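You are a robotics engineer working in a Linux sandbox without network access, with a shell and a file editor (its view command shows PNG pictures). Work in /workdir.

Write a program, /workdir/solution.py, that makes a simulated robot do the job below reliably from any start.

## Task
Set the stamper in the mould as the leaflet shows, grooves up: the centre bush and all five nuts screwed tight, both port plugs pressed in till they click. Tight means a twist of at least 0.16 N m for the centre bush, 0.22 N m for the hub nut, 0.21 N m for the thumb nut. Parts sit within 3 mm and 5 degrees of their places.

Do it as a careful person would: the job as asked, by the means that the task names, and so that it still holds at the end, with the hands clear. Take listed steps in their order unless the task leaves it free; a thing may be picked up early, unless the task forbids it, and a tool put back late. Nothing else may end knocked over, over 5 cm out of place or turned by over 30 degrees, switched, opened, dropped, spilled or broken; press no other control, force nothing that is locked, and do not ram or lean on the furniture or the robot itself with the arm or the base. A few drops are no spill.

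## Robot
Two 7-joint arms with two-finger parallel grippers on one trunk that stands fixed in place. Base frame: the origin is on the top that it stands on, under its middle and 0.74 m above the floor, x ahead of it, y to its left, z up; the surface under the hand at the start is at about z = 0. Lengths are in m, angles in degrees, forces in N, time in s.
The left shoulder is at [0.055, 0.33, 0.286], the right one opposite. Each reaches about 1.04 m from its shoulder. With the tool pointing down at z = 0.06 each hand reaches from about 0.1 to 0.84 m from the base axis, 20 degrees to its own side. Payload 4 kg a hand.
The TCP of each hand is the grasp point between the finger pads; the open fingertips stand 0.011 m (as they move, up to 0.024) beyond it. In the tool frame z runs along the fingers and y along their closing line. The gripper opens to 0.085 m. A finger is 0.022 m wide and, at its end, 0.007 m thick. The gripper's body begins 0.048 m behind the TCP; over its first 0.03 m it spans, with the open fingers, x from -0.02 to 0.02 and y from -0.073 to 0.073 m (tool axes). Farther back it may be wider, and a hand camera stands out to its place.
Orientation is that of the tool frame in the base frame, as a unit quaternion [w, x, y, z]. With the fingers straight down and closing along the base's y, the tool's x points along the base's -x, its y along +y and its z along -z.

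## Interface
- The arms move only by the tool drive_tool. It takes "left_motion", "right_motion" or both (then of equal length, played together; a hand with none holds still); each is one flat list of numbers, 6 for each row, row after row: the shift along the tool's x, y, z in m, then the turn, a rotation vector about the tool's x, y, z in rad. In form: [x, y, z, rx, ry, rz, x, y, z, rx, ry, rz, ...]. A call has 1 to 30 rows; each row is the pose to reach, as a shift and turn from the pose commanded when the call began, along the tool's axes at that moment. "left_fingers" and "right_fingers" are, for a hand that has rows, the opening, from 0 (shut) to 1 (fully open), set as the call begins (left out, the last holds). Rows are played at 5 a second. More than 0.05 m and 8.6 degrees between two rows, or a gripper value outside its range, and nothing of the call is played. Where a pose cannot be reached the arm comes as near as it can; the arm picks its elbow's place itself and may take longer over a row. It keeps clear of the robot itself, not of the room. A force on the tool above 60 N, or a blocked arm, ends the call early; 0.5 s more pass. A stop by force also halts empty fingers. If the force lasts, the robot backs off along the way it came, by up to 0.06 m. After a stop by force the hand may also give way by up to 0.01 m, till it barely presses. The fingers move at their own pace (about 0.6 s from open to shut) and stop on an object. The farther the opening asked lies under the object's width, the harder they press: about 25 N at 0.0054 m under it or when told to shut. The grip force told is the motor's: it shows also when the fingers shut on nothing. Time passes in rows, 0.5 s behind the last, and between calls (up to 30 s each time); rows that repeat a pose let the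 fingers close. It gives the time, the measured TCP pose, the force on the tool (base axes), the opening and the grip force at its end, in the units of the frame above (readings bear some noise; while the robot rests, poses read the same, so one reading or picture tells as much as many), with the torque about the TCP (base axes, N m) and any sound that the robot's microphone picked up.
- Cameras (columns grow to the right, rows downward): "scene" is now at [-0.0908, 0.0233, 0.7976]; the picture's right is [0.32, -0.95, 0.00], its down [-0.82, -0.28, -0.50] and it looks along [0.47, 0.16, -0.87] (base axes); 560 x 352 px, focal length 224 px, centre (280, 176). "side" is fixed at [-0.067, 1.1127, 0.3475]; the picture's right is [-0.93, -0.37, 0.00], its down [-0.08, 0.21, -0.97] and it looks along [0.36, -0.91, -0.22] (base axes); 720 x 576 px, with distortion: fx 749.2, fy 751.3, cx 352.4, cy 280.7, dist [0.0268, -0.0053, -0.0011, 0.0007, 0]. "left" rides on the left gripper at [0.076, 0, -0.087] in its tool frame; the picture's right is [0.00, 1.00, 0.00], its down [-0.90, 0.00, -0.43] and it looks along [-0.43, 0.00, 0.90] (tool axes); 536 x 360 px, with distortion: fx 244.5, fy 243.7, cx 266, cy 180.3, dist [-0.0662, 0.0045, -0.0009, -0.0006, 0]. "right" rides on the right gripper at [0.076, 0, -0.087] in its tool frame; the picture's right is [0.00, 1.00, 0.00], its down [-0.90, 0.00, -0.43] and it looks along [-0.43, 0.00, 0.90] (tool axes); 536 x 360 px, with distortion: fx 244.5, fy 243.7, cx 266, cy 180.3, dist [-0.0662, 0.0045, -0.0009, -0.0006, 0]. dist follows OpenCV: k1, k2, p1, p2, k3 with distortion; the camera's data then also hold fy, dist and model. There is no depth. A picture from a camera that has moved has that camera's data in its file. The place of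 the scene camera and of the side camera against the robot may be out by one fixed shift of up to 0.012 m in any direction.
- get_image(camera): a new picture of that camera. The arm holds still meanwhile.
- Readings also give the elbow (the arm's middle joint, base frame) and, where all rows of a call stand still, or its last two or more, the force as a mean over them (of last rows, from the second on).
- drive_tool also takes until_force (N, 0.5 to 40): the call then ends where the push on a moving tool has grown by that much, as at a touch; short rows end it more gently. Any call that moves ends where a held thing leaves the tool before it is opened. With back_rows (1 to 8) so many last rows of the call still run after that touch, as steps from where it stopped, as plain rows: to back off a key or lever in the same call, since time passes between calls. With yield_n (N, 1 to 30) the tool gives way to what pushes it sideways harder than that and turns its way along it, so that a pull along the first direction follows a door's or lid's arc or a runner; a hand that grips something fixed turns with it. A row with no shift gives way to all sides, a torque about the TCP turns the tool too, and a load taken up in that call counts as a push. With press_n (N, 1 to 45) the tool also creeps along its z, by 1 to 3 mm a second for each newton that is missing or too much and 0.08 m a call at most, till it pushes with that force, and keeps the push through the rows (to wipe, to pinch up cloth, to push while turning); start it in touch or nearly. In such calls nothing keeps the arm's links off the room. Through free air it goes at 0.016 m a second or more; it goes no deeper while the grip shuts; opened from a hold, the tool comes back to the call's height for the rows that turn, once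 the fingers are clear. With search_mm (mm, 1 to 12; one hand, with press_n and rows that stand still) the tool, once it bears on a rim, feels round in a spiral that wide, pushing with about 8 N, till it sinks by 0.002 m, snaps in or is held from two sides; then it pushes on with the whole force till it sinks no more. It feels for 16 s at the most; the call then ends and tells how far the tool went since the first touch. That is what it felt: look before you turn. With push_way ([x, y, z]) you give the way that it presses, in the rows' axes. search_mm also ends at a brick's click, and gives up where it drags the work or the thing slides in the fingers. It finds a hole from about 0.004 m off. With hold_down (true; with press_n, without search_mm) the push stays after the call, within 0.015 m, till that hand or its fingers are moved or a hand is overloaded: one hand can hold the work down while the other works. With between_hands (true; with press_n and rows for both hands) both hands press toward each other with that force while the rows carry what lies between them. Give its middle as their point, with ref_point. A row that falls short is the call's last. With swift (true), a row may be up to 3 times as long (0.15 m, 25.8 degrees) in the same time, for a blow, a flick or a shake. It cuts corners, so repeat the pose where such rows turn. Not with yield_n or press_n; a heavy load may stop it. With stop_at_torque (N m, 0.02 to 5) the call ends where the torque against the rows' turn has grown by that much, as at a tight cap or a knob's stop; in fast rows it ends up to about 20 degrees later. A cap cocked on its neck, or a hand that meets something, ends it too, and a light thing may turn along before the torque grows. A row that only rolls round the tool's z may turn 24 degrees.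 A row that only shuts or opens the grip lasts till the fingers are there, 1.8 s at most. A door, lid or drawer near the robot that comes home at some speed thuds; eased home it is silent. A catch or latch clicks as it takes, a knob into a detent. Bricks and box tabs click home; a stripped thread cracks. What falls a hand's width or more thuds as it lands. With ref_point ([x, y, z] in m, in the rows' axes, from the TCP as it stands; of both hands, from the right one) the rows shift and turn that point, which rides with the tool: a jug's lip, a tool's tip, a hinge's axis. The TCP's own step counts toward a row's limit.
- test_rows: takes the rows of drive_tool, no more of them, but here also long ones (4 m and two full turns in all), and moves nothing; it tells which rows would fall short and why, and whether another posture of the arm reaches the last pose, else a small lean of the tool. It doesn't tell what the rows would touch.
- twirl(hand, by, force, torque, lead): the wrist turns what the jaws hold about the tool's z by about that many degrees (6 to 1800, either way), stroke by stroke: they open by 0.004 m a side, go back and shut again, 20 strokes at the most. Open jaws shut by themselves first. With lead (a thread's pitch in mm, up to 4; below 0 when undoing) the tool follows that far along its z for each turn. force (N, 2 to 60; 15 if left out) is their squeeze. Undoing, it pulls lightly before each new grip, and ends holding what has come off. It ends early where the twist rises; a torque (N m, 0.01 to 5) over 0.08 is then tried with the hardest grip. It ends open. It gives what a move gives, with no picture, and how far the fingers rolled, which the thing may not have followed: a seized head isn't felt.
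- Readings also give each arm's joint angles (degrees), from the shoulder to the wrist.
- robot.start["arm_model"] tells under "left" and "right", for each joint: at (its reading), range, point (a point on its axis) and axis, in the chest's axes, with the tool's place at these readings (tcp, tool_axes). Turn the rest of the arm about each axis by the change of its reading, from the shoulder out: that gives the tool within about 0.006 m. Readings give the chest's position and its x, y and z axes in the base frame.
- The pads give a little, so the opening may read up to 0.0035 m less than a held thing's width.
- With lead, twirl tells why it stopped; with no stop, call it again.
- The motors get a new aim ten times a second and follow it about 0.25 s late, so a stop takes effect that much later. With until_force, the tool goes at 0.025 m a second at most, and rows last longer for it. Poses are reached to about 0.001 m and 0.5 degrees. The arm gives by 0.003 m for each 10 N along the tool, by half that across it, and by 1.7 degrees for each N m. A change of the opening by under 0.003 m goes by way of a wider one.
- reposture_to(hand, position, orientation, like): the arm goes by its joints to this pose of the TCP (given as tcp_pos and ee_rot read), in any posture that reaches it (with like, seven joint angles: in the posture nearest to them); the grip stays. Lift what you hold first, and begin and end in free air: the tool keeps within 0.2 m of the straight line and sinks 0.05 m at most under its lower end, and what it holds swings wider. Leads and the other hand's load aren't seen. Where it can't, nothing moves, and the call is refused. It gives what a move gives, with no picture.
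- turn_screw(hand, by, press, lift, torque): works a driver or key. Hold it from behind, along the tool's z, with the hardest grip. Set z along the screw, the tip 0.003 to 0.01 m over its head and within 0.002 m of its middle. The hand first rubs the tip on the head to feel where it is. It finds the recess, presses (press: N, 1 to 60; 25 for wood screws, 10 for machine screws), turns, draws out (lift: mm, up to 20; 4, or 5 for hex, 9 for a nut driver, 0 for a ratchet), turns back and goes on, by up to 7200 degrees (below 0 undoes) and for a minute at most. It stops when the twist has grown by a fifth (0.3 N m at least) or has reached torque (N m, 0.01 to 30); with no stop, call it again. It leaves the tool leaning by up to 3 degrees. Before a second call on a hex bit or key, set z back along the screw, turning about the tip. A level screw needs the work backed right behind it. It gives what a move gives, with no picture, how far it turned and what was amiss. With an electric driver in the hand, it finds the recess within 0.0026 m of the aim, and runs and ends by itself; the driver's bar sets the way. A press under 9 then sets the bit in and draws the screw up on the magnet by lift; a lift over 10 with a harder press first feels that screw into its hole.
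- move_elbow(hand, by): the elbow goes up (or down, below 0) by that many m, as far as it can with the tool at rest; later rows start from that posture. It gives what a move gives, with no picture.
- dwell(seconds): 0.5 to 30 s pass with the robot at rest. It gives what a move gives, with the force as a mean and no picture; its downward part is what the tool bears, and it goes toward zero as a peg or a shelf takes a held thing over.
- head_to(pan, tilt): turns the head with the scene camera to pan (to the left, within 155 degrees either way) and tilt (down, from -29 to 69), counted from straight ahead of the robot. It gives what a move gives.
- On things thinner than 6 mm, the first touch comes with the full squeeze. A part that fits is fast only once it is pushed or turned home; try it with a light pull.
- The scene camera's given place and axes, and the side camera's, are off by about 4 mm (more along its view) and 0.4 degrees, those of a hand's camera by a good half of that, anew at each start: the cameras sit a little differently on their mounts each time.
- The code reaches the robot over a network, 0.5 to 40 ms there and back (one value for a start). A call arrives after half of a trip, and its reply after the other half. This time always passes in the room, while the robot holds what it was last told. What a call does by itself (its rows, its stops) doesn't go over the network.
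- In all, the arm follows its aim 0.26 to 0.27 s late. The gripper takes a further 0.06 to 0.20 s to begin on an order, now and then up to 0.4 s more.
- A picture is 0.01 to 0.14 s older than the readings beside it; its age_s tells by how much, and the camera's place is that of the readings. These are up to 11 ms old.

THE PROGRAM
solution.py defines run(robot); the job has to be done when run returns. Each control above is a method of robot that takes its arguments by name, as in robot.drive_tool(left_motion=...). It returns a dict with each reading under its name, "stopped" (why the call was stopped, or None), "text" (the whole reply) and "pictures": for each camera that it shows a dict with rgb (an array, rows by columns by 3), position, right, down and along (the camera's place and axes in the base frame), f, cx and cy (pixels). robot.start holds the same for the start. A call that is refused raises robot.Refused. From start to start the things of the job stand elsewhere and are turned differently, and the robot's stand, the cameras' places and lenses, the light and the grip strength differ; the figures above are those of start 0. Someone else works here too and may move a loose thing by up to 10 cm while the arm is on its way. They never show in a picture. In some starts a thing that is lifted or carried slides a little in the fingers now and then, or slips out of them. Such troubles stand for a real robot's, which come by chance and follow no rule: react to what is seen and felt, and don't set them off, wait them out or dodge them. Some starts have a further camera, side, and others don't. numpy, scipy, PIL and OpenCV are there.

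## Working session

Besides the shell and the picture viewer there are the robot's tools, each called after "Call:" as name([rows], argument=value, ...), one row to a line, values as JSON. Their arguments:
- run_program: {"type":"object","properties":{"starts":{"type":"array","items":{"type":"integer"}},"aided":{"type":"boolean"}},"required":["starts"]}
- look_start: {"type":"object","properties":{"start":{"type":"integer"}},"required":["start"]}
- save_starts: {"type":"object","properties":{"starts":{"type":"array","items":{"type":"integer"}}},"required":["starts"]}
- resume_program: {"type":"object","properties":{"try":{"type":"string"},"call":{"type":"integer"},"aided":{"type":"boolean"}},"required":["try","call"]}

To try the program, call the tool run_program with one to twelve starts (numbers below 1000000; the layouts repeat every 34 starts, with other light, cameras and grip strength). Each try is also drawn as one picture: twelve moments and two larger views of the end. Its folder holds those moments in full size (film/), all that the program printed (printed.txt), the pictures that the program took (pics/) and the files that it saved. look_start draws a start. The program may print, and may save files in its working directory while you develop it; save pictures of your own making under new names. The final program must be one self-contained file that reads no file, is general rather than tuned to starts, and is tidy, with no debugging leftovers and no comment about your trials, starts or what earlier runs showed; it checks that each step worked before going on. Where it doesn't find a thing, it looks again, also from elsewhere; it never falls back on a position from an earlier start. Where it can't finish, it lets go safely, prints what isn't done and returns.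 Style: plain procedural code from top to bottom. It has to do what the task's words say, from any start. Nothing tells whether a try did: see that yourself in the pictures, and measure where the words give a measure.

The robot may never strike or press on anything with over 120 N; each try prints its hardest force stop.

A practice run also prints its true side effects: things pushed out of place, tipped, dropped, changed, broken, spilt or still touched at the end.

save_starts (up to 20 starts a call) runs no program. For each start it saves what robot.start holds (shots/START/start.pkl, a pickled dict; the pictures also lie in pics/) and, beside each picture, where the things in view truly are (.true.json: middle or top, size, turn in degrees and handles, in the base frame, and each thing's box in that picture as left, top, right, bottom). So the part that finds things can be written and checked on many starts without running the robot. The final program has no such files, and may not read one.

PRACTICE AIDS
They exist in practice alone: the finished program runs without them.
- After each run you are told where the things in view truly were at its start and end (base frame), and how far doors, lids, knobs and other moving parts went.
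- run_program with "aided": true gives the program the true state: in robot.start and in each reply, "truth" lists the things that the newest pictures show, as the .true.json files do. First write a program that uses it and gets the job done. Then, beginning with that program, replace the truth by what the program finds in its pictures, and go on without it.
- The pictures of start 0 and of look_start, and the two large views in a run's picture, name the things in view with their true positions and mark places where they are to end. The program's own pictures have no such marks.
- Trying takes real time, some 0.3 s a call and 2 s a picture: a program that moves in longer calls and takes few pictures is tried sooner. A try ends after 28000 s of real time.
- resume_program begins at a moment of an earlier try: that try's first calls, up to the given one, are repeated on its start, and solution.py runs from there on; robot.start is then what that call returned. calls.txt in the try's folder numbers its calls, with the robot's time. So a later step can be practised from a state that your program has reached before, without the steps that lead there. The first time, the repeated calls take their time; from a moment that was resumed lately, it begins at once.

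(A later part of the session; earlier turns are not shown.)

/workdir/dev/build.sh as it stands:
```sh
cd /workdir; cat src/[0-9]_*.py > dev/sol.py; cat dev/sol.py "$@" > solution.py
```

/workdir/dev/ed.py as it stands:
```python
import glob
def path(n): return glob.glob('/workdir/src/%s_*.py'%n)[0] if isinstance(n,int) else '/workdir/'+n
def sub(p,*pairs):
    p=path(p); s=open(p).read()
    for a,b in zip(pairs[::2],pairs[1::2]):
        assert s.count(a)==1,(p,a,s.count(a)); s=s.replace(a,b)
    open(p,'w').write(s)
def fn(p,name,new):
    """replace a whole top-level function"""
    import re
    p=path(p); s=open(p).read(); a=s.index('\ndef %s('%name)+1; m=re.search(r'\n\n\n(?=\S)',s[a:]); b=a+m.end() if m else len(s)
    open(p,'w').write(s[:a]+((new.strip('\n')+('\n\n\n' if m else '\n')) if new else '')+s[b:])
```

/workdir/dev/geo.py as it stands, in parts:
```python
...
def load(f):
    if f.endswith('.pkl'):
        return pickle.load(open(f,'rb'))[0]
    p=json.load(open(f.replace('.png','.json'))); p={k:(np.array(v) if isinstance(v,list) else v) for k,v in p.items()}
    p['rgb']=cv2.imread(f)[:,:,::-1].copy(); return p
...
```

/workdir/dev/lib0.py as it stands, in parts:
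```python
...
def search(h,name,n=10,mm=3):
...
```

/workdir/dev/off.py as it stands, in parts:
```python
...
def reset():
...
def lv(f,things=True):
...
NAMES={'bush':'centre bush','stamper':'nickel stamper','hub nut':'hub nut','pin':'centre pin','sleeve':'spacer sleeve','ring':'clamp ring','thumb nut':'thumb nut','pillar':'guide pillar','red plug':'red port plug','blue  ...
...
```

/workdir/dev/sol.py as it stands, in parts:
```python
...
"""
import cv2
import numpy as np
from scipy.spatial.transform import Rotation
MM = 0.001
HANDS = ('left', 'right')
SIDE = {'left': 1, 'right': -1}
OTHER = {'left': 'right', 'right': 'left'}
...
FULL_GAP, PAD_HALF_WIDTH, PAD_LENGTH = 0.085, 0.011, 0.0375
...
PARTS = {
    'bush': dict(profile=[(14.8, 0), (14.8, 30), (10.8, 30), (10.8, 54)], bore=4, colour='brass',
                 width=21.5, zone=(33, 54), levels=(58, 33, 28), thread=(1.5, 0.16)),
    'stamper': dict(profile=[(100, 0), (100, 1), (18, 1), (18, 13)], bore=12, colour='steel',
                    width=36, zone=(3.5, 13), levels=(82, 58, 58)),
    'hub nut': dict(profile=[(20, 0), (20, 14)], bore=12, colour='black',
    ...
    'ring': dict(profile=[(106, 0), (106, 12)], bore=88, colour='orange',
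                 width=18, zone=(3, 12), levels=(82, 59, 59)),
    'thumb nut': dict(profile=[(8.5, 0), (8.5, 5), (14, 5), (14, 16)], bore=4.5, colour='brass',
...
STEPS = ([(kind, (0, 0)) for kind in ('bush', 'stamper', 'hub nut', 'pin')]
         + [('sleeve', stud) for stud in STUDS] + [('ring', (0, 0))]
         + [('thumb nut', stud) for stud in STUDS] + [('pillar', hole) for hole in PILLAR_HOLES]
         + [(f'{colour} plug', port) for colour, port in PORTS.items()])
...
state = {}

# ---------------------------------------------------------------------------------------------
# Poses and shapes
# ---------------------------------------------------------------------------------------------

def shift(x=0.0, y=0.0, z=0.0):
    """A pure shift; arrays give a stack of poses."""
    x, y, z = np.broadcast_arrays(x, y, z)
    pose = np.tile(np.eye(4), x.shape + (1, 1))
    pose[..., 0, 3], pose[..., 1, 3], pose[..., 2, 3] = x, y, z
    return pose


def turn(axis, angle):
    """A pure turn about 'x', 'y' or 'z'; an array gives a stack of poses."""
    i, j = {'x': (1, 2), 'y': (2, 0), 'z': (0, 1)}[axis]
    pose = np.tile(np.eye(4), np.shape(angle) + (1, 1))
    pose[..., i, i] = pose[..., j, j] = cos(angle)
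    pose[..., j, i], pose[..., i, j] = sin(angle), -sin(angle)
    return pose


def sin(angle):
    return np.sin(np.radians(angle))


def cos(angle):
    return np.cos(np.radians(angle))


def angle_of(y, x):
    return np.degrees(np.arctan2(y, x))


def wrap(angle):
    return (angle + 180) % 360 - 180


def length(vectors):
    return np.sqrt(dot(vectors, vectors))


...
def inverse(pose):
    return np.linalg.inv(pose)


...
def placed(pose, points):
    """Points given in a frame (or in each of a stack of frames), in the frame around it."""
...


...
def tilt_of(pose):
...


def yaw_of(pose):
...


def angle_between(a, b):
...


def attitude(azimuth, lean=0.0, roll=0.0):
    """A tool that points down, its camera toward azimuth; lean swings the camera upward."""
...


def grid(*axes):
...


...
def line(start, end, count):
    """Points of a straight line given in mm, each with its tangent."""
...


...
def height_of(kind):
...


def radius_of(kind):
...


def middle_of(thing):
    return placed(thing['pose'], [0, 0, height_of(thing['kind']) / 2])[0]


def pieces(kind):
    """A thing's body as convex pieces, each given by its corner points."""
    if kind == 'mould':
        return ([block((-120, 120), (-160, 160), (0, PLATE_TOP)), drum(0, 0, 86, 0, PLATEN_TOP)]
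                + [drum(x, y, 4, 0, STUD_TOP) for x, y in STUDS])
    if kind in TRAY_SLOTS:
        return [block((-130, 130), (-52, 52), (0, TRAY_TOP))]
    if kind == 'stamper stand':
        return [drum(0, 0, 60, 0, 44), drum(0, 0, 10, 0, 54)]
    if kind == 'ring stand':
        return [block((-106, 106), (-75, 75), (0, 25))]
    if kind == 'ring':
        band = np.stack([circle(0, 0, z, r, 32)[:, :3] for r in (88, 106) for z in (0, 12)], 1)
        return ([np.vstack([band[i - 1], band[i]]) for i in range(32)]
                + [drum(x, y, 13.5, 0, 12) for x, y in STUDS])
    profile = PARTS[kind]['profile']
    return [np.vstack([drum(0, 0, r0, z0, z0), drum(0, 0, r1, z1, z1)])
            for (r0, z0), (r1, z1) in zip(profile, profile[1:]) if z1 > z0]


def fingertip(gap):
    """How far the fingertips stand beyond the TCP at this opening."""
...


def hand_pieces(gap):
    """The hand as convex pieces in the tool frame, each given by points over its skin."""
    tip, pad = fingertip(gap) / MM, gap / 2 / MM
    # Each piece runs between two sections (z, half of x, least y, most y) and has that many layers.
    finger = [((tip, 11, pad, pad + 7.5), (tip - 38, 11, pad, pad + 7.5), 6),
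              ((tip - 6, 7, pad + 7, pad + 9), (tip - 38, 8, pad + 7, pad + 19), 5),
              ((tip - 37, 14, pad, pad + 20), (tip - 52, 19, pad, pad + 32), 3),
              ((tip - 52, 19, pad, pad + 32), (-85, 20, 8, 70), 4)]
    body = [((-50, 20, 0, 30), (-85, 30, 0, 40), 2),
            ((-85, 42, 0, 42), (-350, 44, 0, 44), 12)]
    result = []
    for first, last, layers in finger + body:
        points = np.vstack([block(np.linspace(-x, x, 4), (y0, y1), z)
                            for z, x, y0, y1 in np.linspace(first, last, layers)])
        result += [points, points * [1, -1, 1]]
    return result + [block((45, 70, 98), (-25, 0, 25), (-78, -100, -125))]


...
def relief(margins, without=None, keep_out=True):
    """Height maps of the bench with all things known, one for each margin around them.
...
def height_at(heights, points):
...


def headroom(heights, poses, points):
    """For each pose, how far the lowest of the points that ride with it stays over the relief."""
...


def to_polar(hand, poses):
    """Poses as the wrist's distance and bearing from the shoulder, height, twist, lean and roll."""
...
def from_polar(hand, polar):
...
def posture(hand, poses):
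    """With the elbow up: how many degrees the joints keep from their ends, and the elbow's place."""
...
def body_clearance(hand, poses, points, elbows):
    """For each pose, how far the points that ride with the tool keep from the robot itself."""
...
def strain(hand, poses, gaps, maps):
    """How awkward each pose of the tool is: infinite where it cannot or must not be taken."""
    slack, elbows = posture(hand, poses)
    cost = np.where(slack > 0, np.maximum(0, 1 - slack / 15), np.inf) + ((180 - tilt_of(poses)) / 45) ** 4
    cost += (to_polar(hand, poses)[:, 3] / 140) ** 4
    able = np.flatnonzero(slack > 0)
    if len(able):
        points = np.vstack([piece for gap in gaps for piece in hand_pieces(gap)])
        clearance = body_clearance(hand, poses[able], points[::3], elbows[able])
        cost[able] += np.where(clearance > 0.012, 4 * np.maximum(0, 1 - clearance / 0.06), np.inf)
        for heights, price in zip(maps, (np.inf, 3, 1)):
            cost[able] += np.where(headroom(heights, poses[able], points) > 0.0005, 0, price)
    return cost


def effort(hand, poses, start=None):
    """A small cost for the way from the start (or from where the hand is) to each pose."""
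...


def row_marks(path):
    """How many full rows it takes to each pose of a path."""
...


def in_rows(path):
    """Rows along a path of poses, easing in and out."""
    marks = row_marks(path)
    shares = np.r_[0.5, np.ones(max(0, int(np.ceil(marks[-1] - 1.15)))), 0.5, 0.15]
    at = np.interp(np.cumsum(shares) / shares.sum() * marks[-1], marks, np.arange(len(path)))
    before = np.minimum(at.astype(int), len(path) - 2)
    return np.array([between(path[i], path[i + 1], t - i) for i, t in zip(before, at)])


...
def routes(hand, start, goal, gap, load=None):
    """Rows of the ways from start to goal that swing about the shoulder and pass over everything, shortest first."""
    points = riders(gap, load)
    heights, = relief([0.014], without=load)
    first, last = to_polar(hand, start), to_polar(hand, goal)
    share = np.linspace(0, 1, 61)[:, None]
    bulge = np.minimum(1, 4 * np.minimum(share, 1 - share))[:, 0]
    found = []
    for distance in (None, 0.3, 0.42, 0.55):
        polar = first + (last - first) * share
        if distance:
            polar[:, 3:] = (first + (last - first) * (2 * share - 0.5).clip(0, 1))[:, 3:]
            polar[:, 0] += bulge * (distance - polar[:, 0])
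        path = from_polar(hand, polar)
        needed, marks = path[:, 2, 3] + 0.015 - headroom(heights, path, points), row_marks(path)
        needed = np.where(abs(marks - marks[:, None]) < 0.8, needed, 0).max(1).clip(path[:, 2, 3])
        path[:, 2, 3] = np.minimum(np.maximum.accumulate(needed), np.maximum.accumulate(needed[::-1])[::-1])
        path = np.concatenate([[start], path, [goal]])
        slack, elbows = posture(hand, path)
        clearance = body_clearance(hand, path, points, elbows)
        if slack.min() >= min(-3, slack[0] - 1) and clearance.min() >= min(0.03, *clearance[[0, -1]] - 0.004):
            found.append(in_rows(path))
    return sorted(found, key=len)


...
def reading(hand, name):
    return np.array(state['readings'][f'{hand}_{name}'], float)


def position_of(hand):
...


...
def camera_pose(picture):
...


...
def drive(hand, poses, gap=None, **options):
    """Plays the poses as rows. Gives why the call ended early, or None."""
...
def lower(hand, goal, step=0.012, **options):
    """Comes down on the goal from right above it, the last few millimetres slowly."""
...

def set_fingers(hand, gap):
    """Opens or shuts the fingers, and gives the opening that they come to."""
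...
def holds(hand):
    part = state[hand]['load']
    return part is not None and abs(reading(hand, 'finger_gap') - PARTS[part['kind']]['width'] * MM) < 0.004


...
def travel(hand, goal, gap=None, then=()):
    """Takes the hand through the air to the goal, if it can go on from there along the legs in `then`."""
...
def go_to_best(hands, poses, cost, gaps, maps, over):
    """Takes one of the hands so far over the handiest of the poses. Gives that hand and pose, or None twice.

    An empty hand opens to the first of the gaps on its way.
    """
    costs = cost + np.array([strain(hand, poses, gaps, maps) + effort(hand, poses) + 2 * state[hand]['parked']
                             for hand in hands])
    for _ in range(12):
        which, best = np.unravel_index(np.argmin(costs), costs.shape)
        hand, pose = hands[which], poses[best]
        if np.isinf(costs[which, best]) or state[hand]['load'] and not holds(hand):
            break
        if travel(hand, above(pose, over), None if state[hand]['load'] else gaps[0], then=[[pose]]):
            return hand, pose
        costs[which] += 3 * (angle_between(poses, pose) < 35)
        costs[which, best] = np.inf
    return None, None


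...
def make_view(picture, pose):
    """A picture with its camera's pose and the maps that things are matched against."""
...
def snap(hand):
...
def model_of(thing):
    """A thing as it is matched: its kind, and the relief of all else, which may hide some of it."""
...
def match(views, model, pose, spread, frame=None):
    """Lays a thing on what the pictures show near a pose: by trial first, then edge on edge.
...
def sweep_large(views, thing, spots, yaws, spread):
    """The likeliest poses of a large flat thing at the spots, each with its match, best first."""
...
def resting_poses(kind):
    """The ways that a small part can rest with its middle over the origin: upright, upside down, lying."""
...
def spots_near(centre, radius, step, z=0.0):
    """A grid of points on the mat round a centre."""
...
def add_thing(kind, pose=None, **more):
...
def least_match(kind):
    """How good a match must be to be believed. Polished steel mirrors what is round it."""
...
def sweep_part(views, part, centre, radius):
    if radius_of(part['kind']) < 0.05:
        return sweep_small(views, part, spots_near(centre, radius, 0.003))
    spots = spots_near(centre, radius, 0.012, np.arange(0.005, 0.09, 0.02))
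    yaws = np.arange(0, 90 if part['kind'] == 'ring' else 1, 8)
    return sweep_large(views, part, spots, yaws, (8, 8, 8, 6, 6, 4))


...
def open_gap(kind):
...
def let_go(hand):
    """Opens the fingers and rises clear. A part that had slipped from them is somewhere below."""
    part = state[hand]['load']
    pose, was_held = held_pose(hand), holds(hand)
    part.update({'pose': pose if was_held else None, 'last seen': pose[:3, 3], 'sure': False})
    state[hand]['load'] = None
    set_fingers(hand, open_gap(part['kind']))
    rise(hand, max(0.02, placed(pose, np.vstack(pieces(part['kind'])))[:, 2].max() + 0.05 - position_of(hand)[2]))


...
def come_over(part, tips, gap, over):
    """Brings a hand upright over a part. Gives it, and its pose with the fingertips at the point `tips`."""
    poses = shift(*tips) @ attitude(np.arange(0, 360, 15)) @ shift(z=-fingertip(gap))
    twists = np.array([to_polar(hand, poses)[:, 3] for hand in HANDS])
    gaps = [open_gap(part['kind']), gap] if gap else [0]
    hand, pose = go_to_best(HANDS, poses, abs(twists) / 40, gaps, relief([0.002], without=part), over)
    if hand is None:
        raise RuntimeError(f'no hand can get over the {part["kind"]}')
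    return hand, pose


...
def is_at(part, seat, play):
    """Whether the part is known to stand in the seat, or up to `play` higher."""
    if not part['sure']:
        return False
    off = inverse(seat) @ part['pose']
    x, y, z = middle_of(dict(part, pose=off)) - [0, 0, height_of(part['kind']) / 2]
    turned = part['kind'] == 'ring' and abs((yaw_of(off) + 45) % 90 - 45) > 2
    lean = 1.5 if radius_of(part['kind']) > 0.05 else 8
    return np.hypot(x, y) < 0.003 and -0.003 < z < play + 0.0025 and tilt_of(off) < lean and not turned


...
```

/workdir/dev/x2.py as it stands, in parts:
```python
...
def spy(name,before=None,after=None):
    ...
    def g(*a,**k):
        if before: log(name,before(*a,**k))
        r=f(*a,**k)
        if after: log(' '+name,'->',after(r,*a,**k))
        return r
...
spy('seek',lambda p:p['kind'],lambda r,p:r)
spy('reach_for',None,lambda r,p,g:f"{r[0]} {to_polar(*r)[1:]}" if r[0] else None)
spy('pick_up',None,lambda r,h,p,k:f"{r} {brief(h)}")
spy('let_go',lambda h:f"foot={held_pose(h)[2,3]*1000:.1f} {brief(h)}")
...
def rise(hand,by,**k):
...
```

```bash
cd /workdir/dev; cat > st.py <<'E'
# stats of match lines per part
import sys,glob,re,numpy as np,collections
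S=collections.defaultdict(list)
for run in sorted(sum([glob.glob('/workdir/runs/'+a+'*') for a in sys.argv[1:]],[])):
    k=None
    for l in open(run+'/log.txt'):
        m=re.search(r'===== (.*) \(',l)
        if m: k=m[1]
        m=re.search(r'(pick_up|measure_grip|glance|examine) #(\d+) ([-\d.]+) c=.* tilt (\d+)/(\d+) err=\[(.*?)\]',l)
        if m:
            e=np.array(m[6].split(),float); S[k,m[1]].append((float(m[3]),np.hypot(*e[:2]),abs(e[2]),min(abs(int(m[4])-int(m[5])),abs(180-int(m[4])-int(m[5]))),run.split('start')[1]+':'+m[2]))
for (k,w),v in S.items():
    a=np.array([x[:4] for x in v]); print(f"{k:9} {w[:7]:7} n={len(v):2} score {np.median(a[:,0]):.2f} min {np.sort(a[:,0])[:2]} {v[a[:,0].argmin()][4]:7} xy {np.median(a[:,1]):.1f}/{a[:,1].max():.1f} {v[a[:,1].argmax()][4]:7} z {np.median(a[:,2]):.1f}/{a[:,2].max():.1f} tilt {a[:,3].max():.0f}")
E
python3 st.py 020_
```

```text
bush      pick_up n= 6 score 0.91 min [0.87 0.9 ] 15:94   xy 0.6/0.7 15:94   z 0.2/1.2 tilt 1
bush      measure n=12 score 0.90 min [0.83 0.84] 2:96    xy 0.8/1.2 5:98    z 0.8/1.8 tilt 1
bush      glance  n= 6 score 0.84 min [0.78 0.81] 2:101   xy 0.9/1.3 5:103   z 0.6/2.0 tilt 1
stamper   pick_up n= 6 score 0.97 min [0.95 0.97] 15:130  xy 0.7/1.0 2:125   z 0.3/0.6 tilt 1
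stamper   measure n=12 score 0.83 min [0.75 0.78] 9:128   xy 0.9/1.5 2:129   z 0.5/1.1 tilt 1
stamper   glance  n= 6 score 0.77 min [0.74 0.75] 5:142   xy 0.9/1.8 2:137   z 0.2/0.7 tilt 0
hub nut   pick_up n= 6 score 0.99 min [0.93 0.96] 6:132   xy 1.3/2.6 6:132   z 0.3/1.6 tilt 1
hub nut   measure n=13 score 0.87 min [0.71 0.72] 6:142   xy 1.2/2.6 6:136   z 0.7/2.7 tilt 5
hub nut   glance  n= 6 score 0.94 min [0.9 0.9] 5:157   xy 0.8/1.3 2:154   z 0.5/1.1 tilt 1
pin       measure n=12 score 0.56 min [0.31 0.44] 5:185   xy 2.0/6.7 6:186   z 0.4/4.0 tilt 11
sleeve    pick_up n=28 score 0.96 min [0.85 0.89] 15:305  xy 0.9/2.1 6:203   z 0.5/0.5 tilt 1
sleeve    measure n=52 score 0.89 min [0.63 0.69] 2:215   xy 1.0/2.3 6:207   z 0.3/1.5 tilt 1
sleeve    glance  n=23 score 0.80 min [0.67 0.69] 6:215   xy 1.1/2.5 6:260   z 0.8/2.0 tilt 1
ring      pick_up n= 7 score 0.98 min [0.94 0.94] 15:438  xy 0.7/2.0 6:263   z 0.2/0.7 tilt 0
ring      measure n=12 score 0.84 min [0.51 0.57] 15:408  xy 1.2/2.8 15:408  z 0.6/20.2 tilt 9
ring      glance  n= 5 score 0.98 min [0.96 0.98] 20:276  xy 1.2/1.7 2:282   z 0.3/0.3 tilt 0
thumb nut pick_up n=20 score 1.00 min [0.87 0.96] 20:279  xy 1.2/1.9 6:335   z 0.0/0.0 tilt 0
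thumb nut measure n=40 score 0.94 min [0.8  0.82] 9:316   xy 1.1/1.8 6:357   z 0.4/1.0 tilt 1
thumb nut glance  n=20 score 0.96 min [0.92 0.92] 20:363  xy 0.7/1.6 2:297   z 0.3/0.9 tilt 1
pillar    pick_up n=10 score 0.68 min [0.57 0.58] 2:397   xy 0.9/1.4 2:397   z 0.0/0.0 tilt 0
pillar    measure n=20 score 0.42 min [0.34 0.35] 6:385   xy 1.0/1.7 2:404   z 0.5/1.4 tilt 1
pillar    glance  n=10 score 0.67 min [0.56 0.63] 9:416   xy 1.4/2.3 6:407   z 1.7/2.7 tilt 0
red plug  pick_up n= 4 score 0.92 min [0.83 0.91] 2:421   xy 1.4/1.6 2:421   z 0.7/0.9 tilt 3
red plug  measure n= 7 score 0.70 min [0.56 0.58] 2:428   xy 1.3/2.1 5:474   z 1.5/2.5 tilt 3
red plug  glance  n= 3 score 0.79 min [0.77 0.79] 9:458   xy 0.7/1.0 2:435   z 1.7/1.7 tilt 2
```

```bash
cd /workdir/dev; a=""; for s in 2 5 6 9 15 20; do a="$a $s:$(grep ' extra' ../runs/020_start$s/log.txt | head -1 | awk '{print $4}')"; done; for s in 2 5 6 9 20; do a="$a $s:$(grep ' extra' ../runs/020_start$s/log.txt | sed -n 4p | awk '{print $4}')"; done; echo $a; python3 v.py 020_start2 $a 6:385 d=0 r=62 s=2 n=6 z=.03
```

```text
2:186 5:192 6:179 9:182 15:196 20:182 2:382 5:423 6:378 9:404 20:377
```

View /tmp/m.png

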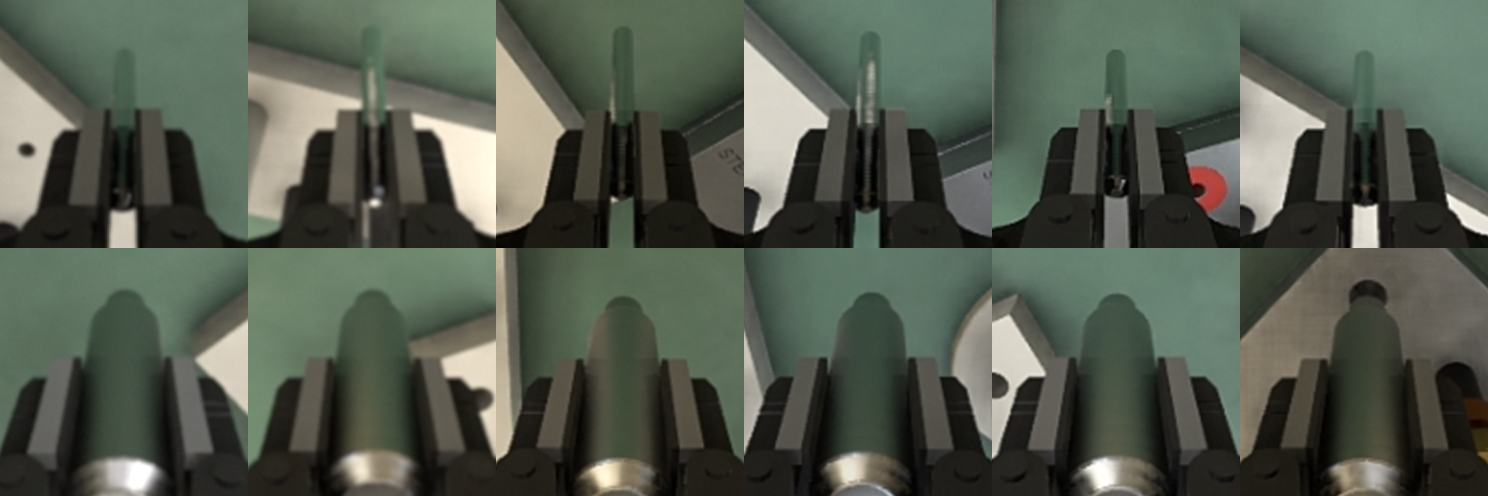

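```bash
cd /workdir/dev; cat > t7.py <<'E'
# in-hand match under perturbed guesses: error of the foot (tool x) and tilt vs the unperturbed in-hand pose
from off import *
import collections
S=collections.defaultdict(list); rng=np.random.default_rng(1); only=sys.argv[2].split(',') if len(sys.argv)>2 else None
for f in sorted(glob.glob('/workdir/runs/%s*/v*.pkl'%sys.argv[1])):
    d=pickle.load(open(f,'rb')); L=d['load']
    if not L or not('carry_over' in d['by'] or 'extra' in d['tag']) or L['kind']=='ring' or only and L['kind'] not in only: continue
    if L['kind'] in('sleeve','thumb nut') and rng.random()<.6: continue
    v=lv(f); L=v['d']['load']; fr=v['tool']@shift(z=.012); P=v['tool']@L['in hand']; m=model_of(L)
    for dx,dz,a in ((0,0,0),(0,3,0),(0,0,12),(0,0,-12),(2,2,6)):
        G=fr@shift(dx*MM,0,-dz*MM)@turn('y',a)@inverse(fr)@P
        Q,sc=match([v],m,G,(1,0,2,0,6,0),fr); e=(inverse(P)@Q)
        S[d['tag']].append((length(e[:2,3])*1000,abs(e[2,3])*1000,tilt_of(e),sc))
for k,v in S.items():
    a=np.array(v); print(f"{k:13} n={len(a)} foot med {np.median(a[:,0]):.1f} >2.5: {(a[:,0]>2.5).reshape(-1,5).sum(0)} z med {np.median(a[:,1]):.1f} max {a[:,1].max():.1f} tilt med {np.median(a[:,2]):.1f} >4: {(a[:,2]>4).reshape(-1,5).sum(0)} score {np.median(a[:,3]):.2f} min {a[:,3].min():.2f}")
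E
python3 t7.py 020_
```

```text
bush          n=30 foot med 0.5 >2.5: [0 0 0 0 0] z med 0.9 max 3.0 tilt med 0.4 >4: [0 0 0 0 0] score 0.89 min 0.82
stamper       n=30 foot med 0.1 >2.5: [0 0 0 0 0] z med 0.1 max 1.6 tilt med 0.2 >4: [0 0 0 0 0] score 0.80 min 0.74
hub nut       n=35 foot med 0.3 >2.5: [0 0 0 0 1] z med 0.3 max 3.7 tilt med 0.4 >4: [1 0 0 1 1] score 0.81 min 0.66
extra pin     n=90 foot med 1.1 >2.5: [1 4 1 3 2] z med 1.3 max 3.9 tilt med 0.8 >4: [1 2 1 3 1] score 0.45 min 0.08
pin           n=30 foot med 8.2 >2.5: [6 6 4 6 5] z med 2.0 max 5.5 tilt med 8.0 >4: [6 6 4 6 5] score 0.54 min 0.22
sleeve        n=35 foot med 0.4 >2.5: [0 0 0 0 1] z med 0.7 max 2.8 tilt med 0.5 >4: [0 0 0 0 0] score 0.83 min 0.67
thumb nut     n=50 foot med 0.4 >2.5: [0 0 0 0 2] z med 0.3 max 2.1 tilt med 0.6 >4: [0 0 0 0 0] score 0.91 min 0.79
extra pillar  n=75 foot med 0.4 >2.5: [0 0 0 0 0] z med 0.7 max 2.7 tilt med 0.2 >4: [0 0 0 0 0] score 0.44 min 0.30
pillar        n=50 foot med 0.3 >2.5: [0 2 2 0 3] z med 0.6 max 5.4 tilt med 0.3 >4: [0 0 0 0 0] score 0.36 min 0.22
red plug      n=15 foot med 1.5 >2.5: [0 0 0 1 1] z med 1.2 max 2.8 tilt med 2.2 >4: [0 0 0 1 0] score 0.54 min 0.47
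blue plug     n=20 foot med 0.9 >2.5: [0 0 0 1 1] z med 0.5 max 1.4 tilt med 1.8 >4: [0 0 0 1 1] score 0.67 min 0.42
```

```bash
cd /workdir; python3 - <<'E'
import sys; sys.path.insert(0,'dev')
from ed import *
s=open(path(5)).read(); tail=s[s.index('# ---------------------------------------------------------------------------------------------\n# Screwing and pressing'):]
open(path(5),'w').write('''

# ---------------------------------------------------------------------------------------------
# Choosing how to take a part
# ---------------------------------------------------------------------------------------------

def is_lying(kind, pose):
    return 20 < tilt_of(pose) < 160 and not is_large(kind)


def like_poses(kind, pose, every_spin=False):
    """The same pose of a part, spun about its axis in the ways that leave it looking the same."""
    if kind == 'ring':
        return pose @ turn('z', np.arange(0, 360, 90))
    bearing = angle_of(pose[1, 2], pose[0, 2])
    spins = np.arange(0, 360, 10) - bearing
    if is_lying(kind, pose):
        spins = np.arange(0, 360, 10 if every_spin else 180)
    return shift(*pose[:3, 3]) @ turn('z', bearing) @ turn('y', tilt_of(pose)) @ turn('z', spins)


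def side_grip(kind, lean, lying):
    """The tool's pose in the part's frame, a pad on either flank and the fingers at this angle to its axis.

    Where the part lies on the bench before or after, the pads reach no deeper than its flank.
    """
    low, high = np.multiply(PARTS[kind]['zone'], MM)
    frame = np.eye(4)
    if abs(lean) > 90:
        frame, lean = shift(z=height_of(kind)) @ turn('y', 180), wrap(lean + 180)
        low, high = max(0.003, height_of(kind) - high), height_of(kind) - low
    along, across = cos(lean) + 1e-6, abs(sin(lean)) + 1e-6
    depth = 0.012
    if lying:
        depth = min(depth, (PARTS[kind]['width'] * MM / 2 - 0.0015 - PAD_HALF_WIDTH * along) / across)
    below = min(depth / along, PAD_HALF_WIDTH / across)
    above = min((PAD_LENGTH - depth) / along, PAD_HALF_WIDTH / across)
    z = max((low + high + below - above) / 2, low + depth * along + PAD_HALF_WIDTH * across)
    return frame @ shift(z=z) @ attitude(0, lean) @ shift(z=depth - fingertip(PARTS[kind]['width'] * MM))


def pad_contact(kind, grip, span):
    """What length of the part's axis lies well between the pads."""
    heights = np.arange(*PARTS[kind]['zone'], 0.25) * MM
    x, _, z = placed(inverse(grip), np.outer(heights, [0, 0, 1])).T
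    return 0.00025 * ((abs(x) < PAD_HALF_WIDTH - 0.0005) & (z < fingertip(span) - 0.0005)).sum()


def grips_for(part, goal, cramped):
    """The grips to choose from: (cost, the tool's pose in the part's frame, the span between the pads).

    For a cramped place there are also grips off the pads' middle, and by the two ends.
    """
    kind, span = part['kind'], PARTS[part['kind']]['width'] * MM
    if kind == 'ring':
        # Across the band and a lug the pads have the leverage to hold the ring level.
        lug = turn('z', 45) @ shift(x=PARTS[kind]['bore'] * MM + span / 2)
        grips = [(abs(lean) / 4, lug @ turn('z', side) @ side_grip(kind, lean, False), span)
                 for side in (90, -90) for lean in (0, 10, -10, 20, -20)]
    elif is_lying(kind, part['pose']) or is_lying(kind, goal):
        grips = [(0, side_grip(kind, side * lean, True), span)
                 for side in (1, -1) for lean in range(20, 161, 10 if cramped else 5)]
    else:
        grips = [(abs(lean) / 8, side_grip(kind, lean + 180 * (tilt_of(part['pose']) > 90), False), span)
                 for lean in range(-48, 49, 8) if abs(lean) < 30 or kind != 'stamper']
    if cramped and is_lying(kind, part['pose']) and height_of(kind) < FULL_GAP - 0.006:
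        across = shift(z=height_of(kind) / 2) @ turn('y', 90) @ turn('z', [90, -90])
        reach = shift(z=min(span / 2 - 0.0015, 0.012) - fingertip(height_of(kind)))
        grips += [(1, grip, height_of(kind)) for grip in across @ reach]
    if cramped:
        grips = [(cost + abs(x) / 4 + z / 3, grip @ shift(x * MM, 0, -z * MM), span)
                 for cost, grip, span in grips for x in (0, 5, -5) for z in (0, 2.5, 5)]
    contacts = [pad_contact(kind, grip, span) for _, grip, span in grips]
    return [(cost + 0.015 / contact, grip, span)
            for (cost, grip, span), contact in zip(grips, contacts) if contact > min(0.004, span / 3)]


def obstacles(part, exact=False):
    """Reliefs for a hand that works at the part: the one to stay out of, and two that it had better."""
    maps = relief([0 if exact else 0.002, 0.006, 0.012], without=part)
    return [maps[0] - 0.003 * exact] + maps[1:]


def plans(part, goals, cramped=False):
    """Ways to bring the part to one of the goals, best first: (hand, pick, place, grip, finger gaps)."""
    starts, maps = like_poses(part['kind'], part['pose'], cramped), obstacles(part)
    takes, options = [], []
    for cost, grip, span in grips_for(part, goals[0], cramped):
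        gaps, picks = (span, span + (0.006 if cramped else 0.011)), starts @ grip
        for hand in HANDS:
            costs = cost + strain(hand, picks, gaps, maps) + effort(hand, picks) + 1.5 * state[hand]['parked']
            takes.append((costs, hand, picks, grip, gaps))
    for costs, hand, picks, grip, gaps in sorted(takes, key=lambda take: take[0].min()):
        if costs.min() > 40 or len(options) > 1500:
            break
        places = goals @ grip
        place_costs = strain(hand, places, gaps, maps)
        for cost, pick in zip(costs[costs < 40], picks[costs < 40]):
            totals = cost + place_costs + effort(hand, places, pick)
            options += [(totals[i], hand, pick, places[i], grip, gaps) for i in np.argsort(totals)[:12:3] if totals[i] < 50]
    if options:
        costs, hands, picks, places = [np.array(column) for column in list(zip(*options))[:4]]
        for _ in range(min(20, len(options))):
            best = np.argmin(costs)
            yield options[best][1:]
            alike = 1.2 * (angle_between(picks, picks[best]) < 20) + 0.6 * (angle_between(places, places[best]) < 20)
            costs += (hands == hands[best]) * (0.2 + alike)
            costs[best] = np.inf


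def reach_for(part, goals, cramped):
    """Brings a hand over the part, ready to take it to a goal. Gives the hand, or None."""
    top = placed(part['pose'], np.vstack(pieces(part['kind'])))[:, 2].max()
    for hand, pick, place, grip, gaps in plans(part, goals, cramped):
        part.update({'pose': pick @ inverse(grip), 'in hand': inverse(grip), 'gaps': gaps})
        carries = routes(hand, above(pick, 0.03), above(place, 0.05), gaps[0], part)
        if carries and travel(hand, above(pick, top + 0.05 - pick[2, 3]), gaps[1], ([pick], carries[0], [place])):
            return hand
    return None


def free_spots(part, near):
    """Spots of the mat with room for the part and in easy reach of both hands, the handiest first."""
    room = radius_of(part['kind']) + height_of(part['kind']) / 2 + 0.03
    spots = spots_near(state['mould']['pose'][:3, 3], 0.7, 0.02)
    spots = spots[(height_at(relief([room], without=part)[0], spots) == 0) & (spots[:, 0] > room + 0.11)]
    spans = np.array([length(spots[:, :2] - state[hand]['shoulder'][:2]) for hand in HANDS])
    cost, chosen = abs(spans - 0.45).max(0) + 0.3 * length(spots - near), []
    for _ in range(min(6, len(spots))):
        chosen.append(spots[np.argmin(cost)])
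        cost += length(spots - chosen[-1]) < 0.12
    return chosen


def stopovers(part, goals):
    """Sets of resting poses for the part on free spots; first those from which it can go straight to the goals."""
    kind, tilt = part['kind'], tilt_of(part['pose'])
    upright, inverted, *lying = resting_poses(kind)
    spots = free_spots(part, part['pose'][:3, 3])
    better = [upright] if tilt < 135 and PARTS[kind]['profile'][0][0] > 8 else lying[::2]
    as_now = lying[::2] if is_lying(kind, part['pose']) else [inverted] if tilt > 90 else better
    for spot in spots:
        rests = [rest for rest in shift(*spot) @ better if next(plans(dict(part, pose=rest), goals), None)]
        if rests:
            yield np.concatenate([like_poses(kind, rest) for rest in rests])
    for spot in spots:
        if length(spot - part['pose'][:3, 3]) > 0.06:
            yield np.concatenate([like_poses(kind, rest) for rest in shift(*spot) @ as_now])


# ---------------------------------------------------------------------------------------------
# Taking, carrying and putting
# ---------------------------------------------------------------------------------------------

def measure_grip(hand, slide, tip):
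    """Sees how the part lies in the fingers now: it may have slid (mm) between the pads and tipped about their line."""
    part, view = state[hand]['load'], snap(hand)
    spread = (slide, 0.5, slide, 4, tip, 1) if part['kind'] == 'ring' else (1.2, 0, slide, 0, tip, 0)
    pose, score = match([view], model_of(part), view['tool'] @ part['in hand'], spread, view['tool'] @ shift(z=0.012))
    if score > 0.7 * least_match(part['kind']):
        part['in hand'] = inverse(view['tool']) @ pose


def held_pose(hand):
    tool = state[hand]['pose'].copy()
    tool[:3, 3] = position_of(hand)
    return tool @ state[hand]['load']['in hand']


def let_go(hand):
    """Opens the fingers and rises clear. A part that had slipped from them is somewhere below."""
    part = state[hand]['load']
    pose, was_held = held_pose(hand), holds(hand)
    part.update({'pose': pose if was_held else None, 'last seen': pose[:3, 3], 'sure': False})
    state[hand]['load'] = None
    set_fingers(hand, part['gaps'][1])
    rise(hand, max(0.02, placed(pose, np.vstack(pieces(part['kind'])))[:, 2].max() + 0.05 - position_of(hand)[2]))


def pick_up(hand, part):
    """From right over it: sees that the part is still there, grips it and lifts it. Gives whether it is held."""
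    kind, view = part['kind'], snap(hand)
    if kind == 'pin' and part.get('tray'):
        tray, score = match([view], model_of(part['tray']), part['tray']['pose'], (2, 2, 0, 0, 0, 1))
        pose = shift(*(tray @ part['slot'] - part['pose'])[:3, 3]) @ part['pose']
    else:
        swivel = 2 * (kind == 'ring' or is_lying(kind, part['pose']))
        pose, score = match([view], model_of(part), part['pose'], (3, 3, 0, 0, 0, swivel))
    part['sure'] = False
    if score < least_match(kind) or length(pose[:3, 3] - part['pose'][:3, 3]) > 0.008:
        return False
    pick = pose @ inverse(part['in hand'])
    if lower(hand, pick, until_force=8) and position_of(hand)[2] > pick[2, 3] + 0.003:
        rise(hand, 0.05)
        return False
    x, _, z = placed(inverse(pick), position_of(hand))[0]
    part['in hand'] = shift(-x, 0, -z) @ part['in hand']
    state[hand]['load'] = part
    set_fingers(hand, 0)
    if holds(hand):
        rise(hand, 0.03, until_force=20)
        part.update(pose=None, tray=None)
    if not holds(hand):
        let_go(hand)
        part['pose'] = pose
        return False
    if kind != 'pin':
        measure_grip(hand, 0.7, 2)
    return True


def carry_over(hand, goals, height, look):
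    """Holds the part squarely that high over one of the goals. Gives the tool's pose for the goal, or None."""
    part = state[hand]['load']
    for _ in range(4):
        _, place = go_to_best([hand], goals @ inverse(part['in hand']), 0, part['gaps'], obstacles(part, exact=True),
                              height + 0.1 * radius_of(part['kind']))
        if place is None or not look:
            return place
        goal = place @ part['in hand']
        measure_grip(hand, 2, 6)
        righted = goal @ inverse(part['in hand'])
        if angle_between(righted, place) < 4:
            return righted
    return None


def measure_over_mat(hand):
    """Sees how the part lies in the fingers with the plain mat behind it."""
    part = state[hand]['load']
    for spot in free_spots(part, position_of(hand)):
        spun = turn('z', np.arange(0, 360, 20)) @ shift(*-held_pose(hand)[:3, 3]) @ held_pose(hand)
        if not holds(hand) or carry_over(hand, shift(*spot[:2], 0.03) @ spun, 0.01, True) is not None:
            return


def put(hand, goals, depth):
    """Sets the held part down at one of the goals, that far below a rim, and lets go. Gives whether it went in."""
    part = state[hand]['load']
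    for attempt in range(5):
        # The pin mirrors the mould and hardly shows against it.
        look = attempt % 2 == 0 and part['kind'] != 'pin'
        if attempt and not look:
            measure_over_mat(hand)
        place = carry_over(hand, goals, depth + 0.012, look)
        if place is None:
            break
        if lower(hand, above(place, depth + 0.005)):
            continue
        stop = lower(hand, above(place, -0.003), 0.003, until_force=6)
        if stop and holds(hand) and depth and held_pose(hand)[2, 3] - goals[0, 2, 3] > min(0.004, 0.4 * depth):
            stop = drive(hand, [state[hand]['pose']] * 2, press_n=10, search_mm=3 + attempt,
                         push_way=(-state[hand]['pose'][2, :3]).tolist())
        short = held_pose(hand)[2, 3] - goals[0, 2, 3]
        if not holds(hand):
            break
        if short < max(0.6 * depth, 0.003 * ('sank' in str(stop)), 0.008 * (not depth)):
            let_go(hand)
            return True
        rise(hand, 0.012 + depth - short, until_force=20)
    return False


def set_aside(hand, goals):
    """Lays a part that will not go in on a free spot, to be gripped afresh; failing that, on what is below."""
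    part = state[hand]['load']
    upright = [like_poses(part['kind'], shift(*spot)) for spot in free_spots(part, position_of(hand))]
    for rests in itertools.chain(stopovers(dict(part, pose=held_pose(hand)), goals), upright):
        if not holds(hand) or put(hand, rests, 0):
            break
    if holds(hand):
        rise(hand, -position_of(hand)[2], until_force=5)


def move(part, goals, depth):
    """One go at bringing a part to a goal, or else nearer to it. Gives the hand that has let it go there, or None."""
    for cramped in (False, True):
        for targets in itertools.chain([goals], stopovers(part, goals)):
            hand = reach_for(part, targets, cramped)
            if hand is None:
                continue
            arrived = pick_up(hand, part) and put(hand, targets, depth if targets is goals else 0)
            if holds(hand):
                set_aside(hand, goals)
            if state[hand]['load']:
                let_go(hand)
            return hand if arrived and targets is goals else None
    raise RuntimeError(f'no hand can get at the {part["kind"]}')


'''+tail)
sub(5,"gaps = [open_gap(part['kind']), gap] if gap else [0]","gaps = (gap, gap + 0.011) if gap else (0,)",
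 "set_fingers(hand, open_gap(part['kind']))","set_fingers(hand, (spec['width'] + 11) * MM)")
sub(1,"import cv2\n","import functools\nimport itertools\n\nimport cv2\n","width=18, zone=(3, 12), levels=(82, 59, 59)","width=41.5, zone=(2.5, 12), levels=(82, 59, 59)",
"def middle_of(thing):","def is_large(kind):\n    return radius_of(kind) > 0.05\n\n\ndef middle_of(thing):",
"def hand_pieces(gap):","@functools.lru_cache\ndef hand_pieces(gap):","def pieces(kind):","@functools.lru_cache\ndef pieces(kind):")
sub(2,"PARTS[part['kind']]['width'] * MM) < 0.004","part['gaps'][0]) < 0.004",
"    An empty hand opens to the first of the gaps on its way.","    An empty hand opens to the widest of the gaps on its way.","else gaps[0], then","else max(gaps), then",
"    return np.array(state['readings'][f'{hand}_{name}'], float)","    return np.array(state['readings'][f'{hand}_{name}'], float)[()]",
"""    slack, elbows = posture(hand, poses)
    cost = np.where(slack > 0, np.maximum(0, 1 - slack / 15), np.inf) + ((180 - tilt_of(poses)) / 45) ** 4
    cost += (to_polar(hand, poses)[:, 3] / 140) ** 4
    able = np.flatnonzero(slack > 0)
    if len(able):
        points = np.vstack([piece for gap in gaps for piece in hand_pieces(gap)])
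        clearance = body_clearance(hand, poses[able], points[::3], elbows[able])
        cost[able] += np.where(clearance > 0.012, 4 * np.maximum(0, 1 - clearance / 0.06), np.inf)
        for heights, price in zip(maps, (np.inf, 3, 1)):
            cost[able] += np.where(headroom(heights, poses[able], points) > 0.0005, 0, price)
    return cost""","""    slack, elbows = posture(hand, poses)
    points = np.vstack([piece for gap in gaps for piece in hand_pieces(gap)])
    cost = np.where((slack > 0) & (tilt_of(poses) > 85), np.maximum(0, 1 - slack / 15), np.inf)
    cost += ((180 - tilt_of(poses)) / 45) ** 4 + (to_polar(hand, poses)[:, 3] / 140) ** 4
    for heights, price in zip(maps, (np.inf, 3, 1)):
        able = np.isfinite(cost)
        cost[able] += np.where(headroom(heights, poses[able], points) > 0.0005, 0, price)
    able = np.isfinite(cost)
    clearance = body_clearance(hand, poses[able], points[::3], elbows[able])
    cost[able] += np.where(clearance > 0.003, 6 * np.maximum(0, 1 - clearance / 0.06) ** 2, np.inf)
    return cost""",
"def in_rows(path):\n    \"\"\"Rows along a path of poses, easing in and out.\"\"\"\n    marks = row_marks(path)","def in_rows(path, pace):\n    \"\"\"Rows along a path of poses at that share of full speed, easing in and out.\"\"\"\n    marks = row_marks(path) / pace",
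"found.append(in_rows(path))","found.append(in_rows(path, 0.4 if load and is_large(load['kind']) else 1))")
sub(4,"    if radius_of(part['kind']) < 0.05:","    if not is_large(part['kind']):")
sub(6,"1.5 if radius_of(part['kind']) > 0.05 else 8","1.5 if is_large(part['kind']) else 8")
sub('dev/x2.py',"""spy('reach_for',None,lambda r,p,g:f"{r[0]} {to_polar(*r)[1:]}" if r[0] else None)""","""spy('reach_for',None,lambda r,p,g,c:f"{r} {to_polar(r,state[r]['pose'])[1:]} cramped={c} span={p['gaps'][0]*1000:.0f} to {g[0,:3,3]*1000}" if r else None)""","lambda r,h,p,k:","lambda r,h,p:",
"if after: log(' '+name,'->',after(r,*a,**k))","if after and (r or name!='reach_for'): log(' '+name,'->',after(r,*a,**k))")
E
sh dev/build.sh; sed -n 1,60p dev/t2.py
```

```text
from off import *
NAMES={'bush':'centre bush','stamper':'nickel stamper','hub nut':'hub nut','pin':'centre pin','sleeve':'spacer sleeve','ring':'clamp ring','thumb nut':'thumb nut','pillar':'guide pillar','red plug':'red port plug'}
for s in map(int,sys.argv[1:]):
    reset(); st=pickle.load(open(f'/workdir/shots/{s}/start.pkl','rb')); T=json.load(open(f'/workdir/shots/{s}/pics/000_scene.true.json'))['things']
    p=st['pictures']['scene']; v=make_view(p,camera_pose(p)); M,sc=sweep_large([v],'mould',(.2,.6),(-.55,.55),0,np.arange(-24,25,8)); M,f,_=refine([v],'mould',M,(10,10,0,0,0,4),(3,2,1.5))
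    M=shift(round((M[0,3]-.015)/.05)*.05+.01,round((M[1,3]-.03)/.1)*.1+.03); state['mould']['pose']=M; P={}
    for t in T:
        k=[a for a,b in NAMES.items() if b==t['name']][0]; c=t['centre']
        th=dict(kind=k,pose=shift(*c)@turn('z',t['yaw'])@turn('y',t['tilt'])@shift(z=-height_of(k)/2)); state['things'].append(th); P.setdefault(k,[]).append(th)
    state['things']+=[dict(kind='sleeve tray',pose=P['sleeve'][1]['pose']@shift(0,-.025,-.0265)),dict(kind='nut tray',pose=P['thumb nut'][2]['pose']@shift(0,-.025,-.026))]
    at=lambda x,y,z: M@shift(x*MM,y*MM,z*MM); o=f'{s} {M[:2,3]} {sc:.2f} {f:.2f}'; t0=time.time()
    for h in HANDS: state[h]['parked']=h=='right'
    J=[('bush',0,at(0,0,33)),('stamper',0,at(0,0,58)),('hub nut',0,at(0,0,76)),('pin',0,at(0,0,38))]+[('sleeve',i,at(*STUDS[i],28)) for i in range(4)]+[('ring',0,at(0,0,59.5))]+[('thumb nut',i,at(*STUDS[i],79)) for i in range(4)]+[('pillar',i,at(*PILLAR_HOLES[i],10)) for i in range(2)]+[('red plug',0,at(-45,135,16))]
    for k,i,seat in J:
        part=P[k][i]; r='NONE'
        for n,(h,pick,place) in enumerate(plans(part,like_poses(k,seat))):
            part['in hand']=inverse(pick)@part['pose']
            if next(routes(h,above(pick,.04),above(place,.05),PARTS[k]['width']*MM,part),None) is None or next(routes(h,state[h]['pose'],above(pick,.05),open_gap(k)),None) is None: continue
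            r=f"{h[0]}{to_polar(h,pick)[4]:.0f}"+(f'/{n}' if n else ''); state[h].update(pose=above(place,.06),parked=False); state[OTHER[h]].update(parked=True,pose=from_polar(OTHER[h],[.42,-105*SIDE[h],.28,0,0,0])); break
        o+=f' {k[:3] if i==0 else ""}:{r}'.replace('-0','0'); part['pose']=seat if 'nut' not in k else above(seat,-.007)
    print(o,round(time.time()-t0))
```

```bash
cd /workdir/dev; cat > lay.py <<'E'
from off import *
import os
def mould_of(s):
    f='/workdir/dev/moulds.pkl'; D=pickle.load(open(f,'rb')) if os.path.exists(f) else {}
    if s not in D:
        reset(); p=pickle.load(open(f'/workdir/shots/{s}/start.pkl','rb'))['pictures']['scene']; v=make_view(p,camera_pose(p))
        spots=np.column_stack(grid(np.arange(0.2,0.6,0.012),np.arange(-0.55,0.55,0.012),0))
        D[s]=sweep_large([v],state['mould'],spots,np.arange(-24,25,6),(8,8,0,0,0,3))[0]; pickle.dump(D,open(f,'wb'))
    return D[s]
def layout(s):
    M,sc=mould_of(s); reset(); T=json.load(open(f'/workdir/shots/{s}/pics/000_scene.true.json'))['things']
    M=shift(round((M[0,3]-.01)/.05)*.05+.01,round((M[1,3]-.03)/.05)*.05+.03); state['mould']['pose']=M; P={}
    for t in T:
        k=[a for a,b in NAMES.items() if b==t['name']][0]; c=t['centre']
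        th=dict(kind=k,pose=shift(*c)@turn('z',t['yaw'])@turn('y',t['tilt'])@shift(z=-height_of(k)/2)); state['things'].append(th); P.setdefault(k,[]).append(th)
    state['things']+=[dict(kind='sleeve tray',pose=P['sleeve'][1]['pose']@shift(0,-.025,-.0265)),dict(kind='nut tray',pose=P['thumb nut'][2]['pose']@shift(0,-.025,-.026))]
    for k in('ring','stamper'): p=P[k][0]['pose']; add_thing(k+' stand',shift(*p[:2,3])@turn('z',(yaw_of(p)+45)%90-45))
    for h in HANDS: state[h]['parked']=True
    return P
def fake_travel(hand,goal,gap=None,then=()):
    if not routes(hand,state[hand]['pose'],goal,gap or .03,state[hand]['load']): return False
    state[hand].update(pose=goal,parked=False); o=OTHER[hand]; state[o].update(parked=True,pose=from_polar(o,[.42,100*SIDE[o],.25,0,0,0])); state['then']=then; return True
sol.travel=fake_travel
def dry(part,seat):
    o=''; goals=like_poses(part['kind'],seat)
    for _ in range(4):
        for cramped,targets in ((c,t) for c in (False,True) for t in itertools.chain([goals],stopovers(part,goals))):
            h=reach_for(part,targets,cramped)
            if h: break
        else: return o+'NONE'
        pick,place=state['then'][0][0],state['then'][2][0]; o+=f"{h[0].upper() if cramped else h[0]}{'e' if part['gaps'][0]!=PARTS[part['kind']]['width']*MM else ''}{180-tilt_of(pick):.0f}"
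        part['pose']=place@part['in hand']; state[h]['pose']=above(place,.06)
        if targets is goals: return o
        o+=f'/{180-tilt_of(place):.0f}>'
    return o+'LOOP'
def seat_of(k,pl,i=1): return state['mould']['pose']@shift(pl[0]*MM,pl[1]*MM,PARTS[k]['levels'][i]*MM)
if __name__=='__main__':
  for s in map(int,sys.argv[1:]):
    P=layout(s); t0=time.time(); o=f"{s} {state['mould']['pose'][:2,3]} {mould_of(s)[1]:.2f}"; last=None
    for k,pl in STEPS[:-1]:
        part=P[k].pop(); r=dry(part,seat_of(k,pl)); part['pose']=seat_of(k,pl,2)
        if len(r)>3 or r[0].isupper() or int(r[1:])>24: o+=f' {k}:{r}'
    print(o,round(time.time()-t0),'s',flush=True)
E
python3 -c "
from lay import *
for s in range(34): mould_of(s)"; (python3 lay.py $(seq 0 16) > /tmp/a.txt & python3 lay.py $(seq 17 33) > /tmp/b.txt; wait); cat /tmp/a.txt /tmp/b.txt
```

```text
0 [0.36 0.23] 1.11 3 s
1 [0.36 0.03] 1.03 3 s
2 [ 0.36 -0.17] 1.07 3 s
3 [ 0.36 -0.27] 1.08 red plug:r15/15>l35 4 s
4 [ 0.36 -0.27] 1.05 3 s
5 [0.36 0.08] 1.10 3 s
6 [0.36 0.23] 1.11 red plug:l45/45>l0/0>l30 5 s
7 [0.36 0.23] 1.01 3 s
8 [ 0.31 -0.07] 1.10 3 s
9 [0.36 0.23] 1.05 3 s
10 [ 0.36 -0.17] 1.12 3 s
11 [ 0.36 -0.17] 1.11 3 s
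12 [0.36 0.08] 1.09 3 s
13 [ 0.36 -0.17] 1.04 3 s
14 [ 0.36 -0.12] 1.11 red plug:r32 3 s
15 [ 0.36 -0.17] 1.04 red plug:l30 3 s
16 [ 0.36 -0.17] 1.06 red plug:r35 3 s
17 [ 0.36 -0.07] 1.09 3 s
18 [0.36 0.03] 1.07 3 s
19 [ 0.36 -0.02] 1.07 3 s
20 [0.36 0.23] 1.10 3 s
21 [ 0.36 -0.17] 1.07 red plug:r32 3 s
22 [ 0.36 -0.27] 1.02 3 s
23 [0.36 0.23] 1.09 3 s
24 [ 0.36 -0.17] 1.07 3 s
25 [ 0.36 -0.27] 1.08 red plug:r0/0>l35 4 s
26 [0.36 0.03] 1.06 red plug:l60/30>l20/20>r10 5 s
27 [ 0.36 -0.07] 1.07 3 s
28 [ 0.36 -0.07] 1.12 3 s
29 [0.36 0.23] 1.09 3 s
30 [ 0.36 -0.12] 1.11 3 s
31 [ 0.36 -0.27] 1.05 3 s
32 [0.31 0.03] 1.11 3 s
33 [ 0.36 -0.17] 1.09 3 s
```

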